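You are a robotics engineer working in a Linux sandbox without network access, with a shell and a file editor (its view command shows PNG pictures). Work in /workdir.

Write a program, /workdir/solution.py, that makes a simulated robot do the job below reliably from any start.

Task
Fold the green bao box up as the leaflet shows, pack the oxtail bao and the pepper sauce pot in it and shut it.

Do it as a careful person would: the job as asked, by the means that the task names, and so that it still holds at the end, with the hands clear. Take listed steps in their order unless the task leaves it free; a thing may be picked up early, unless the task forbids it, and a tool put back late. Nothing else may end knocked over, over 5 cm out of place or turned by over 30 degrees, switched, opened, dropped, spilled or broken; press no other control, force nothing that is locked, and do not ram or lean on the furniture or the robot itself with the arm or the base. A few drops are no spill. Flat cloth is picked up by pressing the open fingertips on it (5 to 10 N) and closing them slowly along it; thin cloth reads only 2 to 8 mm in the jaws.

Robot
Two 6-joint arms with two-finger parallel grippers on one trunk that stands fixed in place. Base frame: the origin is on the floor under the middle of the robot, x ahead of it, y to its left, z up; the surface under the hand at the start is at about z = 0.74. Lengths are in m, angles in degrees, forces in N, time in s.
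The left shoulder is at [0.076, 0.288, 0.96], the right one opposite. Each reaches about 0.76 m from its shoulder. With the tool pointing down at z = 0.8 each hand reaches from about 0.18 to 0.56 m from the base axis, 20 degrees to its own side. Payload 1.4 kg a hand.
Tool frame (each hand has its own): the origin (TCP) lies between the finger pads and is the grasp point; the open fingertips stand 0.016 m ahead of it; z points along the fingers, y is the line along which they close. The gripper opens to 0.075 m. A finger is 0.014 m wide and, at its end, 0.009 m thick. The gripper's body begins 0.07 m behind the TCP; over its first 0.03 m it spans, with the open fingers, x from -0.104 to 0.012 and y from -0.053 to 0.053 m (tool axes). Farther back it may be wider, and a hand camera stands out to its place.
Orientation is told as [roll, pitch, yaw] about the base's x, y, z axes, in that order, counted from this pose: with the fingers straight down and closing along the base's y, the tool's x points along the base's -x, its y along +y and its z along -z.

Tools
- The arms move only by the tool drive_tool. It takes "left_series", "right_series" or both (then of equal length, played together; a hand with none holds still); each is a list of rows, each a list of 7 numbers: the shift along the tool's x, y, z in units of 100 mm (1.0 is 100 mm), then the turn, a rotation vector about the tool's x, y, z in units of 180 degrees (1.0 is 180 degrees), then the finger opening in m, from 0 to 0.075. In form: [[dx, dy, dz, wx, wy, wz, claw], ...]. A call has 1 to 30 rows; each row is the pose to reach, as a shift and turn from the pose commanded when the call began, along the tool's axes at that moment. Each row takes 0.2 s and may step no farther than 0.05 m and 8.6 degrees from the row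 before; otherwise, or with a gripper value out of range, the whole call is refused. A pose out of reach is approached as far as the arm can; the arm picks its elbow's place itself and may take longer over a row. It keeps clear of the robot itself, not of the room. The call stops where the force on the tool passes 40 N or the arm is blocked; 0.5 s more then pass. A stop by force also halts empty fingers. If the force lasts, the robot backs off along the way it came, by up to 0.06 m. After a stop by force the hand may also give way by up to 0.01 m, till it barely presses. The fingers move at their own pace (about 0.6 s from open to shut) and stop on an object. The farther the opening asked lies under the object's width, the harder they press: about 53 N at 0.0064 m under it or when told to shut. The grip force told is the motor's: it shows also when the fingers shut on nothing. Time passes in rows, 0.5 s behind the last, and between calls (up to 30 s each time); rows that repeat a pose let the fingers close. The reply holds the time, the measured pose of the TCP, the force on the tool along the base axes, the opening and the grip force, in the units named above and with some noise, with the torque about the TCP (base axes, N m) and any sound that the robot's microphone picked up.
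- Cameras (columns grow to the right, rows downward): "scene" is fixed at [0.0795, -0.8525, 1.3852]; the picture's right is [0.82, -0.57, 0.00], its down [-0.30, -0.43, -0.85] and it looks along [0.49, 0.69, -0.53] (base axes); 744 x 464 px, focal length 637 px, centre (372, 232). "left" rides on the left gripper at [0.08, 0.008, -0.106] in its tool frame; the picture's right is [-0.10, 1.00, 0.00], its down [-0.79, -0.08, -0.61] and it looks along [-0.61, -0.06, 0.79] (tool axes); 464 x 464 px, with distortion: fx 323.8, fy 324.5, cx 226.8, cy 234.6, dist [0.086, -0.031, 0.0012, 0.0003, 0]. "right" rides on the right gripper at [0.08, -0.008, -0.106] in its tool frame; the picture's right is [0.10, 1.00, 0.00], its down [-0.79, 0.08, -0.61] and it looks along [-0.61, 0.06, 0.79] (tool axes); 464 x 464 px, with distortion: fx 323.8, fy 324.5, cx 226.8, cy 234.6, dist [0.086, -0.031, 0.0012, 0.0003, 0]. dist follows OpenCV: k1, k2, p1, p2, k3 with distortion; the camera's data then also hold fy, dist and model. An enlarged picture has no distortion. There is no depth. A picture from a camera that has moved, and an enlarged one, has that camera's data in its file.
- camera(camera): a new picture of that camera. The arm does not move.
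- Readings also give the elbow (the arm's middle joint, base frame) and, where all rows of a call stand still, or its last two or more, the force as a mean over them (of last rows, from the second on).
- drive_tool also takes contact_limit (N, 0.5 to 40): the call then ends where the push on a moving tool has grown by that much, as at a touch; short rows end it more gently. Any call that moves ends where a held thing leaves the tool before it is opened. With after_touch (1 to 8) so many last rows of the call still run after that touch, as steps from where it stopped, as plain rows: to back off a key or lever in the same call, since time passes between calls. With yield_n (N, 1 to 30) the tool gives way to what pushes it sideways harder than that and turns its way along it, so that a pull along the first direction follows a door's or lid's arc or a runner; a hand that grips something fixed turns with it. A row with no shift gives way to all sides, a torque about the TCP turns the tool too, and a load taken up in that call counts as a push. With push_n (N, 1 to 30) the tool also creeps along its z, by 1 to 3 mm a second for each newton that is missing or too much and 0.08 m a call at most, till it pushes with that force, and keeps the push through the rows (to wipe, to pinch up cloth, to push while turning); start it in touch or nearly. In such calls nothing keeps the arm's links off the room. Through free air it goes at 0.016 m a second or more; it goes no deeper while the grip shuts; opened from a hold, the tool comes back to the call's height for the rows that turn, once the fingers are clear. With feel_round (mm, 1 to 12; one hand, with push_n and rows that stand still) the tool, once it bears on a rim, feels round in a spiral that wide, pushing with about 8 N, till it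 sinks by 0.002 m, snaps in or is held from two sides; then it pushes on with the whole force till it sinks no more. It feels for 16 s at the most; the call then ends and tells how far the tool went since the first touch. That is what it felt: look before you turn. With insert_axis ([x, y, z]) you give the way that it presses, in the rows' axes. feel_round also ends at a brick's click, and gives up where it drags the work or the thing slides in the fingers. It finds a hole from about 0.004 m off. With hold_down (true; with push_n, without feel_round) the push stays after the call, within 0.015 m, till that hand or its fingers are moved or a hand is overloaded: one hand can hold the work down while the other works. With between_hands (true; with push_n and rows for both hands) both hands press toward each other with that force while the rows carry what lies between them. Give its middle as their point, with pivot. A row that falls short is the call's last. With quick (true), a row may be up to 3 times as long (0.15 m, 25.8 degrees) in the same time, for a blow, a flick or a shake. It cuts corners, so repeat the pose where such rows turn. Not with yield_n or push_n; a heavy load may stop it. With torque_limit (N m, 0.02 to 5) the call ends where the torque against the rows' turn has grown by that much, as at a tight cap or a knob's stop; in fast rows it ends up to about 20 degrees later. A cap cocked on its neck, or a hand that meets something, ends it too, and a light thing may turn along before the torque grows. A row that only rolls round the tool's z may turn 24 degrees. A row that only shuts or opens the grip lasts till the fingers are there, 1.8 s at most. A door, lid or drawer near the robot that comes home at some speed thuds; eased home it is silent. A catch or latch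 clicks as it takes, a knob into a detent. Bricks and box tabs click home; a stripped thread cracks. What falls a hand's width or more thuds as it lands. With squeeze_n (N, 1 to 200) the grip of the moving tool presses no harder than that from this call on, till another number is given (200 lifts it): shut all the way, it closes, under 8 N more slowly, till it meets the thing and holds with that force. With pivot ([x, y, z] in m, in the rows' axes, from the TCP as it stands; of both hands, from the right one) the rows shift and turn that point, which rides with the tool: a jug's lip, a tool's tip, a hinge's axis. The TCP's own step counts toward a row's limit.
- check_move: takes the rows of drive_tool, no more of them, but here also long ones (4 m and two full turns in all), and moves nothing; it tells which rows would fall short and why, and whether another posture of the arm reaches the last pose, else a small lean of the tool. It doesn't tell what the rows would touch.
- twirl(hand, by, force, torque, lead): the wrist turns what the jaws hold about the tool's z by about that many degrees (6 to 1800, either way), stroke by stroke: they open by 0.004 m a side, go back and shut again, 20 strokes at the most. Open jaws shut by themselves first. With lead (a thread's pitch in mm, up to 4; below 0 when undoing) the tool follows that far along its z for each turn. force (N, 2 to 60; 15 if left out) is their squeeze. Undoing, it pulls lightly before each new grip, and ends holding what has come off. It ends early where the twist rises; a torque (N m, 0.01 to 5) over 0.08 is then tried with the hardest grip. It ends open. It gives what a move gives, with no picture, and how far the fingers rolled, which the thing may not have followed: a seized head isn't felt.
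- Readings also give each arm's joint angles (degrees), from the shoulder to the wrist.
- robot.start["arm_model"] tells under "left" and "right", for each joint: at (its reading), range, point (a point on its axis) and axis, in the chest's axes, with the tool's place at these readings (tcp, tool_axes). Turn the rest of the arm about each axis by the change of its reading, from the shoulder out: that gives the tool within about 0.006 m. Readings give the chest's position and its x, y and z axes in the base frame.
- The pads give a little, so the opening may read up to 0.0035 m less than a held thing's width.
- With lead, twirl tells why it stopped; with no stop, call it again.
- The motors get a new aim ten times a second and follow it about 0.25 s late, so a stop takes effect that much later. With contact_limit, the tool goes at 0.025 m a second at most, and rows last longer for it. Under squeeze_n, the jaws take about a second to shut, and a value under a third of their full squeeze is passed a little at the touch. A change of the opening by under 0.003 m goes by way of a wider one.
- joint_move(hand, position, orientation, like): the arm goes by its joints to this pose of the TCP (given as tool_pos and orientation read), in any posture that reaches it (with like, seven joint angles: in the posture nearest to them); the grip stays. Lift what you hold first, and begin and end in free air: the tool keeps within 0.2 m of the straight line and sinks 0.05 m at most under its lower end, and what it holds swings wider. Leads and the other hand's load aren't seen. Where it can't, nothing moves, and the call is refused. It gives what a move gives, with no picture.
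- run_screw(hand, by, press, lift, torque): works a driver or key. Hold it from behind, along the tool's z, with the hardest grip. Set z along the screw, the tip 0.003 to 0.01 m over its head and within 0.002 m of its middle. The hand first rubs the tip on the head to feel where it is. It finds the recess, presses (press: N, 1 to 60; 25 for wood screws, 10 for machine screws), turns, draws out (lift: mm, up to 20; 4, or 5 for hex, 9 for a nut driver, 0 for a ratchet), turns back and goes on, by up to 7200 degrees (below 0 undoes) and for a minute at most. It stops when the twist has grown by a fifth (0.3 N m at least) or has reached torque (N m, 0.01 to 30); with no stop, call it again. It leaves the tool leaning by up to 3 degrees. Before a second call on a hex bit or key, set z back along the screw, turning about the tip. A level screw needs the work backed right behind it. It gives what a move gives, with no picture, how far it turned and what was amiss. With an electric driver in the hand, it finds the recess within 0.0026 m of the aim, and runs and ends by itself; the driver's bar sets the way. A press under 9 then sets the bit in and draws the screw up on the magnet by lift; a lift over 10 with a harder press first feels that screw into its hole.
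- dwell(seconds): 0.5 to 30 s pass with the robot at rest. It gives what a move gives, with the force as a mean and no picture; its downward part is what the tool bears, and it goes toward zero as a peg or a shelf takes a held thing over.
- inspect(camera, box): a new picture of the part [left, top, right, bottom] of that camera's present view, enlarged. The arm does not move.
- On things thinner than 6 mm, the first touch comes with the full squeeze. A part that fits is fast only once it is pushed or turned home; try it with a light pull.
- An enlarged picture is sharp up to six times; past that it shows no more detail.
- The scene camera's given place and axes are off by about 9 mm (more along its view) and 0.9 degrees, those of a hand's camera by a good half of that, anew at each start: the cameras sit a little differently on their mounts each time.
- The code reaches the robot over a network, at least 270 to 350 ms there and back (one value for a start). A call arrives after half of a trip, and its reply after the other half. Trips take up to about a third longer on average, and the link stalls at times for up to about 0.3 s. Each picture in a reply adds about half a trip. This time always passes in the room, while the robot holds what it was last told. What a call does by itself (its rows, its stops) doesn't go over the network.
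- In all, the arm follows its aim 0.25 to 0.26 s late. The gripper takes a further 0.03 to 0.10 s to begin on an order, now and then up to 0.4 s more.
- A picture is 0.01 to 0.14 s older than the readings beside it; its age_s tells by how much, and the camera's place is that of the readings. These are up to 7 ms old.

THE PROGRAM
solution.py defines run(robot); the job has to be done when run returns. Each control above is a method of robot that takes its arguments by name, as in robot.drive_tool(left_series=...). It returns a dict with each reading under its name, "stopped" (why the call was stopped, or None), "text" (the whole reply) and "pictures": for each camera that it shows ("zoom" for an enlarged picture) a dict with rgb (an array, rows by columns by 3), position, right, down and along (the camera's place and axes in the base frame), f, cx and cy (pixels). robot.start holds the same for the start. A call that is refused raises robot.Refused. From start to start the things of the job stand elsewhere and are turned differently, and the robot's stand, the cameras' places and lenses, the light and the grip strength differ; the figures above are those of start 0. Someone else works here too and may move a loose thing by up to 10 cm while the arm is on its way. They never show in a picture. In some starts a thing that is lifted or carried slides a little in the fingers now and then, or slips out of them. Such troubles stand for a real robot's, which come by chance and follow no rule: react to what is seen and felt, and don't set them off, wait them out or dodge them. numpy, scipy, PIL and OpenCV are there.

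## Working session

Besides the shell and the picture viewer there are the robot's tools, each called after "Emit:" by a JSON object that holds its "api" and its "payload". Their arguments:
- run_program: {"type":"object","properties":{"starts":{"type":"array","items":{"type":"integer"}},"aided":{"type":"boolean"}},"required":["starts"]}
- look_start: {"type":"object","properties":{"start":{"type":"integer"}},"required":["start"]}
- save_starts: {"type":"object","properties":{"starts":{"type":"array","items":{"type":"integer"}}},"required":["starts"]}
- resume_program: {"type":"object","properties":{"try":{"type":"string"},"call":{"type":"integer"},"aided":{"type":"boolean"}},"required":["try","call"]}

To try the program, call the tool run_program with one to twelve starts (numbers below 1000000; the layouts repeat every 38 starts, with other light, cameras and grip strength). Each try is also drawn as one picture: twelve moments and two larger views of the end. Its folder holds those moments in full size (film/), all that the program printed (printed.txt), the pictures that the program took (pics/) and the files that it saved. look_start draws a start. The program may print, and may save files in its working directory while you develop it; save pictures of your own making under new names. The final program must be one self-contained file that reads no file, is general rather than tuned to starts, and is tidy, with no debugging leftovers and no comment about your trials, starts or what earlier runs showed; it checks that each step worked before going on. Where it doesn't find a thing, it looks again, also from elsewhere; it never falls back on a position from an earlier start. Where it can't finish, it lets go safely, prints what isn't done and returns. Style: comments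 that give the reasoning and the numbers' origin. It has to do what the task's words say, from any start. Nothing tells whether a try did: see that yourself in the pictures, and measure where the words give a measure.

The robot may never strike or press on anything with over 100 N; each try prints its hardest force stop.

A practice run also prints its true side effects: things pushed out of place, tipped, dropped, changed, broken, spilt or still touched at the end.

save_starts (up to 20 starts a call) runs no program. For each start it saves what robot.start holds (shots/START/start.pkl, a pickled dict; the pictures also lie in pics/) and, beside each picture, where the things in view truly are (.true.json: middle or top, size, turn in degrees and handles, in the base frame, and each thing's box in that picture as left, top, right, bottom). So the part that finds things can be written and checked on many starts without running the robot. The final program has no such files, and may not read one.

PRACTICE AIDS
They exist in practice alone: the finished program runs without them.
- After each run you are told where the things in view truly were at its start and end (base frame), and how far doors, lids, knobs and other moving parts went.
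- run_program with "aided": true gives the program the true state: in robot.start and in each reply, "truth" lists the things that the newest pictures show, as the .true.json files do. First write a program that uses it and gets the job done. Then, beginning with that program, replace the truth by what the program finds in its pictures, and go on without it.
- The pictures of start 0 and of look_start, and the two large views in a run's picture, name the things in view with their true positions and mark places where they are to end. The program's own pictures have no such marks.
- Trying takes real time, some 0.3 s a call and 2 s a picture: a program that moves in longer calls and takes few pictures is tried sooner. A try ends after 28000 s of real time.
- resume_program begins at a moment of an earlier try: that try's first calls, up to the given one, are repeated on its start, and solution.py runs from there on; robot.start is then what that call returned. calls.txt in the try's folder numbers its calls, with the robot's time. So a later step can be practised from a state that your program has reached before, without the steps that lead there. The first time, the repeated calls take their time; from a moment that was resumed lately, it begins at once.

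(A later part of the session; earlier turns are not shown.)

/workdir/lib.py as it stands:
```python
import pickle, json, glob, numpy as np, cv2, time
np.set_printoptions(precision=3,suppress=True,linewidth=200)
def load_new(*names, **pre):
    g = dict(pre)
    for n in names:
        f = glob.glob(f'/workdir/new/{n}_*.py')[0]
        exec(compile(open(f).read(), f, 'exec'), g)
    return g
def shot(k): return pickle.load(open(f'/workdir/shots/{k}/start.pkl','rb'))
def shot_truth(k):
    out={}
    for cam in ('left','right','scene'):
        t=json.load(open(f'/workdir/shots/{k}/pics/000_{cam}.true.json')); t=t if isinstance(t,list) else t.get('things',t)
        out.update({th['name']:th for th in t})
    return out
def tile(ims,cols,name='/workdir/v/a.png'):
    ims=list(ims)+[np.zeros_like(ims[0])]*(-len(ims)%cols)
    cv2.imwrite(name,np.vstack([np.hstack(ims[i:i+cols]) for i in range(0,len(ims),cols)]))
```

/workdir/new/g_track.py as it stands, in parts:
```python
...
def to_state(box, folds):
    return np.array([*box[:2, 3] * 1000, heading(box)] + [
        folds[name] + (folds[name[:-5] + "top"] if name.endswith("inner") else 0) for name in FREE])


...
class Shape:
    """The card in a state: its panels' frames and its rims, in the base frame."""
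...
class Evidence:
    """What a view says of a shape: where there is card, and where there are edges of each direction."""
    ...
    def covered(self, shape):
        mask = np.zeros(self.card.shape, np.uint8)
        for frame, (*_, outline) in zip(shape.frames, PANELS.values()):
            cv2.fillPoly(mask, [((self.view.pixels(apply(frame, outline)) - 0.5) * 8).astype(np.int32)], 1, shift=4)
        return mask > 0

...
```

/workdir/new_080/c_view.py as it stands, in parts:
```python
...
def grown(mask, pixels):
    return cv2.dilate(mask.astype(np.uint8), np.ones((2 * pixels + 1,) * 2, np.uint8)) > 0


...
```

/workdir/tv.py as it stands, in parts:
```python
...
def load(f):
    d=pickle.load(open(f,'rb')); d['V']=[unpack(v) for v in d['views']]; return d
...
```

View /workdir/v/a.png

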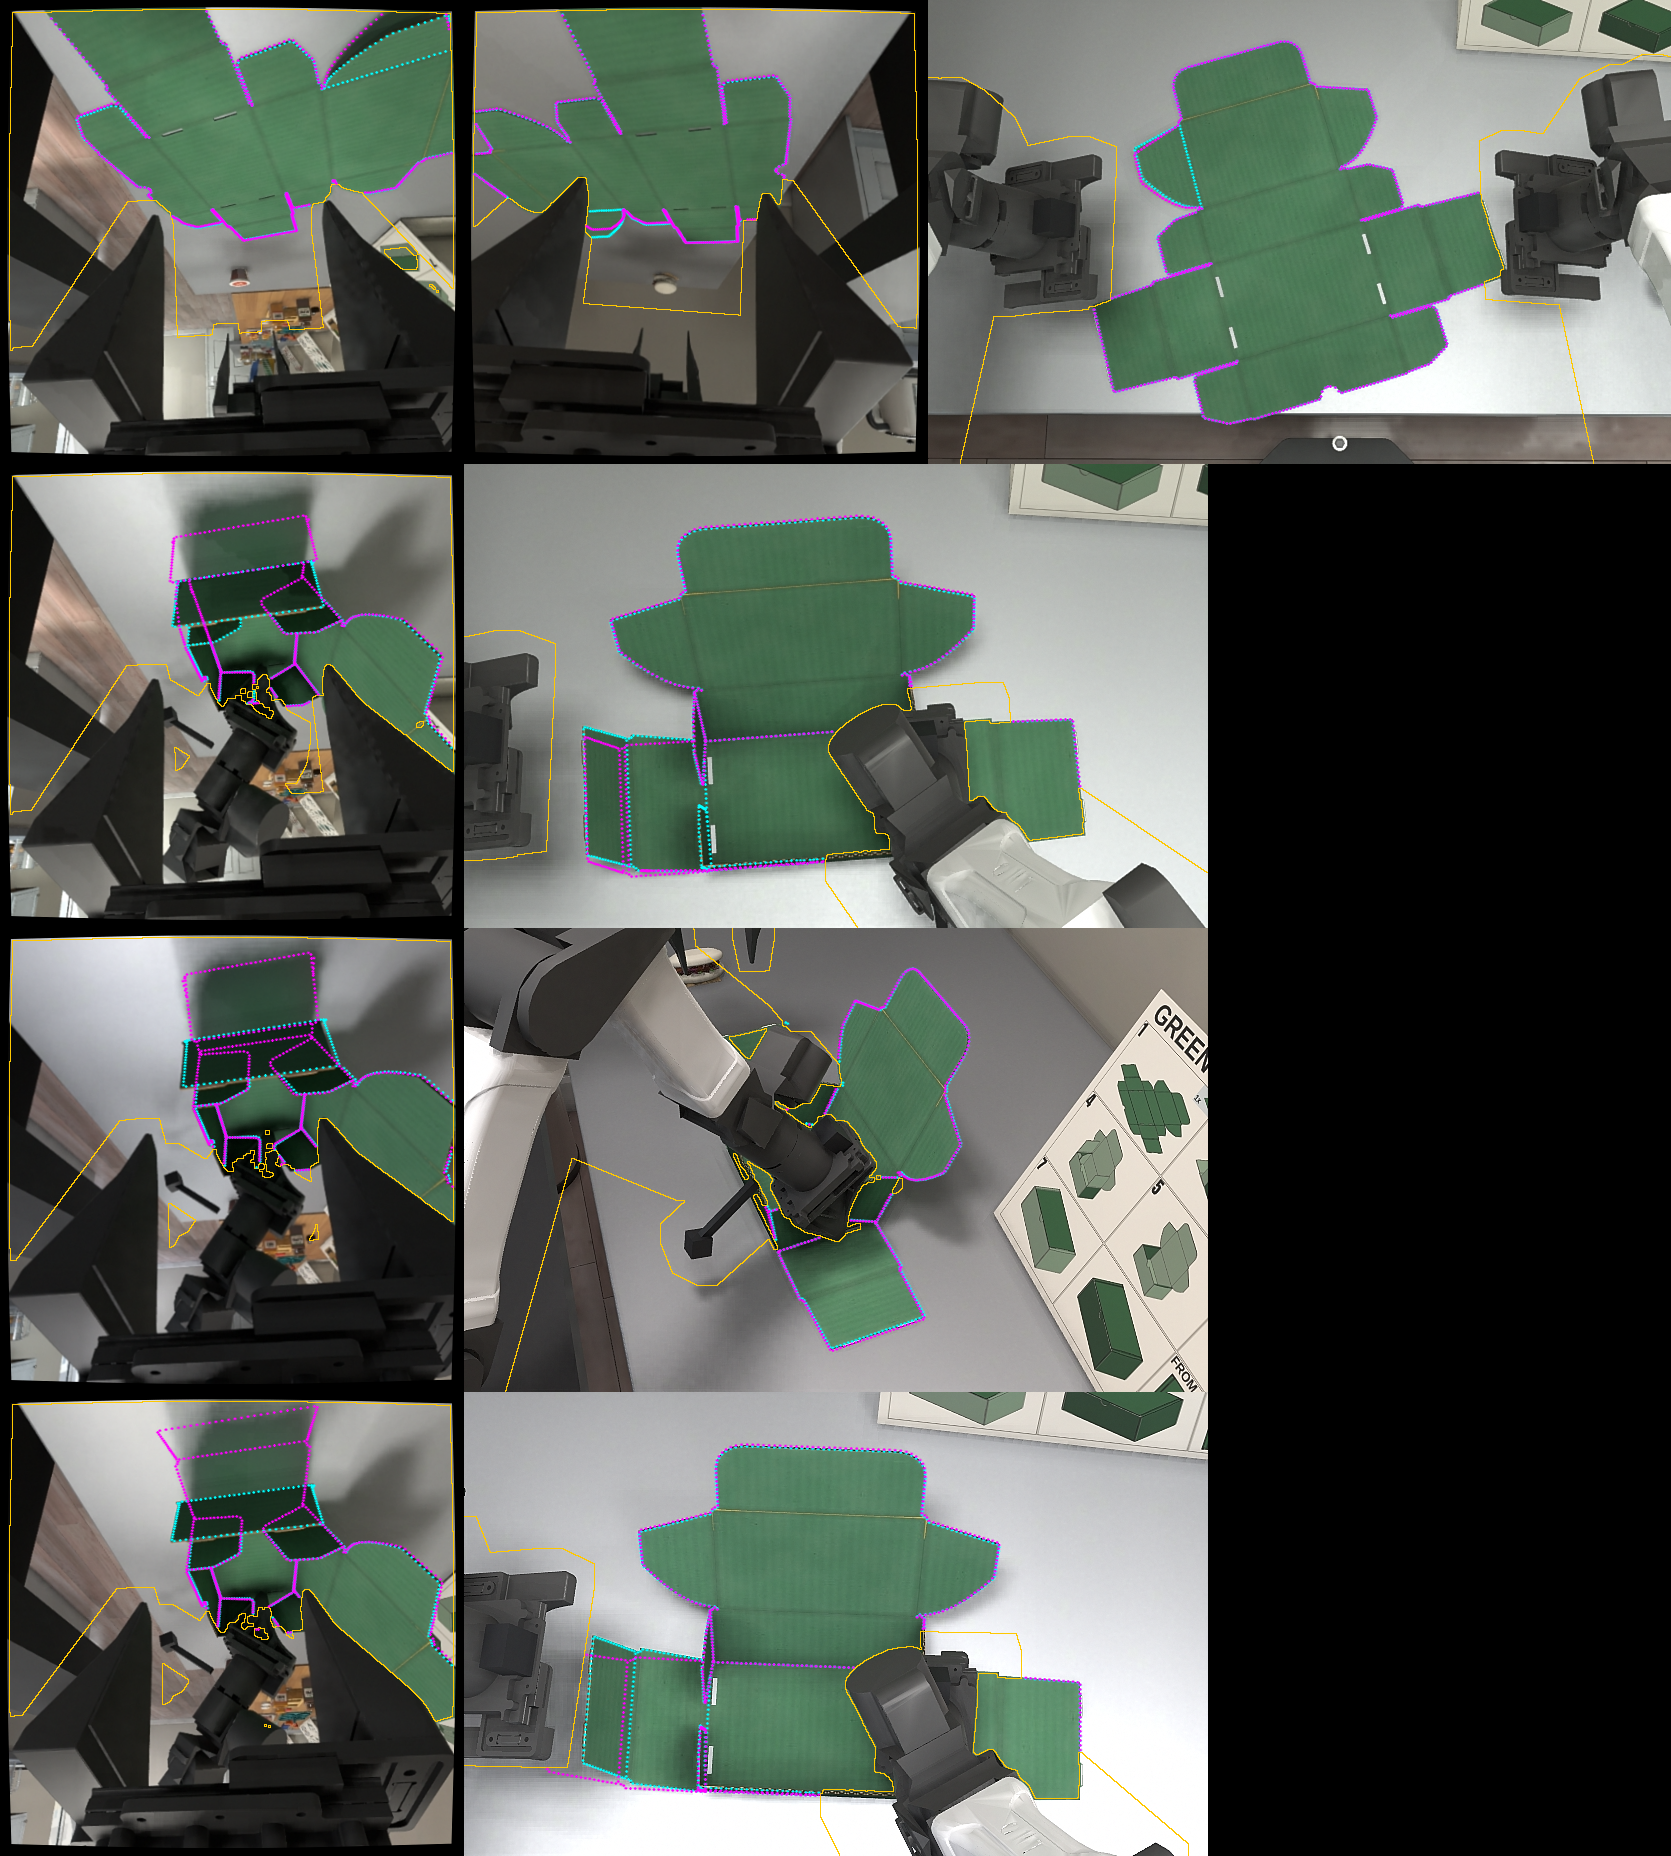

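```bash
cd /workdir; cat > tchroma.py <<'EOF'
from tv import *
for run in sorted(glob.glob('runs/0[78]*_start*')):
    fs=sorted(glob.glob(run+'/see_*.pkl'))
    if len(fs)<15: continue
    A={}
    for f in fs[3::3]:
        d=load(f)
        for k,v in enumerate(d['V']):
            if v.play==0.02: continue
            e=Evidence(v,d['true_box']); m=cv2.resize(e.covered(Shape(to_state(d['true_box'],d['true_folds']))).astype(np.uint8),v.light.shape[::-1],interpolation=0)>0
            r,g,b=cv2.split(cv2.GaussianBlur(v.rgb,(0,0),0.8)); c=(g-np.maximum(r,b)-2)/(g+1e-3)
            ins=~grown(~m,4)&~v.blocked; out=~grown(m,5)&~v.blocked&grown(m,80)&(c>0.09)
            A.setdefault(k,[[],[],[],[]]); A[k][0].append(c[ins&(g>70)]); A[k][1].append(c[ins&(g<=70)]); A[k][2].append(c[out&(g>70)]); A[k][3].append(c[out&(g<=70)])
    for k,a in A.items():
        print(run[5:],k,' | '.join('%s n%d %s'%(n,len(x)//1000,np.round(np.percentile(x,p),2) if len(x) else '') for n,x,p in zip(('card bright','card dark','refl bright','refl dark'),map(np.concatenate,a),([2,20,50],[5,20,50],[50,80,95],[50,80,95]))))
EOF
python3 tchroma.py
```

```text
077_start12 0 card bright n187 [0.22 0.28 0.29] | card dark n42 [0.22 0.35 0.37] | refl bright n9 [0.14 0.18 0.33] | refl dark n0 [0.19 0.22 0.25]
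077_start12 1 card bright n163 [0.24 0.26 0.27] | card dark n17 [0.24 0.27 0.35] | refl bright n0 [0.27 0.27 0.28] | refl dark n0 [0.17 0.19 0.23]
077_start12 2 card bright n253 [0.23 0.25 0.26] | card dark n36 [0.23 0.27 0.31] | refl bright n10 [0.12 0.31 0.32] | refl dark n0 [0.23 0.25 0.25]
077_start13 0 card bright n296 [0.18 0.21 0.22] | card dark n51 [0.18 0.19 0.25] | refl bright n8 [0.19 0.28 0.29] | refl dark n0 [0.09 0.1  0.1 ]
077_start13 1 card bright n241 [0.17 0.19 0.2 ] | card dark n15 [0.2  0.24 0.26] | refl bright n0 [0.17 0.17 0.17] | refl dark n0 [0.12 0.14 0.15]
077_start13 2 card bright n920 [0.16 0.19 0.2 ] | card dark n37 [0.16 0.18 0.19] | refl bright n6 [0.16 0.17 0.18] | refl dark n0 [0.14 0.16 0.17]
077_start8 0 card bright n289 [0.18 0.26 0.27] | card dark n51 [0.21 0.33 0.35] | refl bright n0 [0.27 0.29 0.3 ] | refl dark n0 [0.16 0.17 0.19]
077_start8 1 card bright n262 [0.2  0.22 0.23] | card dark n22 [0.23 0.27 0.32] | refl bright n0  | refl dark n0 [0.15 0.17 0.18]
077_start8 2 card bright n954 [0.19 0.21 0.21] | card dark n48 [0.17 0.21 0.23] | refl bright n0  | refl dark n0 
078_start11 0 card bright n279 [0.18 0.26 0.27] | card dark n96 [0.23 0.3  0.35] | refl bright n0 [0.28 0.29 0.29] | refl dark n4 [0.12 0.16 0.19]
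078_start11 1 card bright n189 [0.24 0.26 0.27] | card dark n29 [0.23 0.28 0.32] | refl bright n0 [0.28 0.28 0.29] | refl dark n0 [0.16 0.21 0.24]
078_start11 2 card bright n254 [0.23 0.26 0.26] | card dark n10 [0.25 0.26 0.29] | refl bright n0 [0.27 0.27 0.28] | refl dark n0 
078_start17 0 card bright n337 [0.17 0.24 0.25] | card dark n76 [0.15 0.24 0.29] | refl bright n2 [0.25 0.3  0.31] | refl dark n0 [0.2  0.21 0.23]
078_start17 1 card bright n213 [0.17 0.21 0.22] | card dark n21 [0.17 0.19 0.27] | refl bright n0  | refl dark n0 [0.18 0.19 0.2 ]
078_start17 2 card bright n716 [0.18 0.21 0.23] | card dark n39 [0.16 0.19 0.22] | refl bright n0  | refl dark n0 
078_start2 0 card bright n268 [0.17 0.25 0.26] | card dark n95 [0.18 0.28 0.32] | refl bright n1 [0.27 0.31 0.32] | refl dark n0 [0.13 0.21 0.22]
078_start2 1 card bright n207 [0.21 0.24 0.25] | card dark n26 [0.22 0.25 0.32] | refl bright n0  | refl dark n0 
078_start2 2 card bright n1000 [0.21 0.24 0.25] | card dark n41 [0.05 0.21 0.23] | refl bright n31 [0.3  0.32 0.32] | refl dark n1 [0.2  0.21 0.22]
078_start7 0 card bright n263 [0.14 0.24 0.25] | card dark n64 [0.19 0.26 0.32] | refl bright n3 [0.25 0.31 0.32] | refl dark n0 [0.14 0.18 0.21]
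078_start7 1 card bright n187 [0.21 0.25 0.26] | card dark n28 [0.21 0.26 0.32] | refl bright n0 [0.25 0.25 0.26] | refl dark n0 [0.16 0.17 0.17]
078_start7 2 card bright n570 [0.18 0.24 0.24] | card dark n22 [0.1  0.23 0.25] | refl bright n12 [0.29 0.31 0.31] | refl dark n0 [0.11 0.11 0.11]
080_start14 0 card bright n179 [0.23 0.26 0.26] | card dark n22 [0.24 0.29 0.36] | refl bright n1 [0.25 0.31 0.32] | refl dark n1 [0.17 0.2  0.22]
080_start14 1 card bright n135 [0.24 0.26 0.26] | card dark n11 [0.24 0.27 0.32] | refl bright n0 [0.26 0.26 0.27] | refl dark n0 [0.2  0.23 0.24]
080_start14 2 card bright n625 [0.22 0.25 0.26] | card dark n11 [0.03 0.24 0.26] | refl bright n8 [0.25 0.25 0.26] | refl dark n0 [0.11 0.15 0.16]
080_start16 0 card bright n159 [0.19 0.22 0.23] | card dark n39 [0.18 0.22 0.29] | refl bright n2 [0.17 0.19 0.26] | refl dark n6 [0.14 0.17 0.2 ]
080_start16 1 card bright n134 [0.21 0.24 0.24] | card dark n9 [0.22 0.24 0.31] | refl bright n0 [0.22 0.23 0.23] | refl dark n0 [0.16 0.2  0.22]
080_start16 2 card bright n198 [0.21 0.23 0.24] | card dark n26 [0.2  0.22 0.25] | refl bright n1 [0.28 0.3  0.3 ] | refl dark n0 [0.15 0.15 0.15]
080_start3 0 card bright n239 [-0.01  0.23  0.24] | card dark n109 [0.17 0.2  0.22] | refl bright n5 [0.19 0.21 0.28] | refl dark n1 [0.17 0.19 0.2 ]
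080_start3 1 card bright n217 [-0.03  0.25  0.26] | card dark n113 [0.19 0.23 0.29] | refl bright n3 [0.23 0.24 0.26] | refl dark n2 [0.28 0.31 0.32]
080_start3 2 card bright n790 [-0.07  0.21  0.23] | card dark n232 [-0.22  0.17  0.21] | refl bright n33 [0.14 0.28 0.3 ] | refl dark n0 [0.21 0.23 0.25]
080_start5 0 card bright n164 [0.21 0.24 0.25] | card dark n30 [0.21 0.27 0.31] | refl bright n11 [0.18 0.28 0.31] | refl dark n1 [0.18 0.22 0.23]
080_start5 1 card bright n128 [0.21 0.23 0.24] | card dark n8 [0.21 0.25 0.3 ] | refl bright n0 [0.21 0.22 0.22] | refl dark n0 [0.16 0.2  0.22]
080_start5 2 card bright n807 [0.18 0.21 0.22] | card dark n15 [0.14 0.18 0.2 ] | refl bright n12 [0.2  0.21 0.22] | refl dark n0 [0.11 0.13 0.14]
```

```bash
cd /workdir && ls && wc -l new/*.py dev/*.py
```

```text
body.py
brief.py
build.py
clear.py
dev
dry.py
dry1.py
dry2.py
ed.py
errmodel.py
fitcal.py
geo1.py
lag.py
layouts.py
lib.py
mk.py
new
new_080
offline.py
pics
plan1.py
plan2.py
plan3.py
plan4.py
plan5.py
plan6.py
plan7.py
plan8.py
plan9.py
reach.py
rect.py
runs
shots
show.sh
solution.py
src
src_074
start0
sum.sh
t1.py
t_again.py
t_lid.py
tables.py
tchroma.py
te.py
tile.py
tips.py
tshow.py
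tv.py
v
  105 new/a_base.py
   99 new/b_model.py
  136 new/c_view.py
  255 new/d_arm.py
   65 new/e_hands.py
  151 new/f_survey.py
  178 new/g_track.py
  126 new/h_place.py
  196 new/i_walls.py
  153 new/j_sides.py
  136 new/k_items.py
  103 new/l_lid.py
   84 new/m_run.py
    1 dev/once.py
    1 dev/only0.py
  151 dev/spy.py
    1 dev/truth.py
    1 dev/twice.py
 1942 total
```

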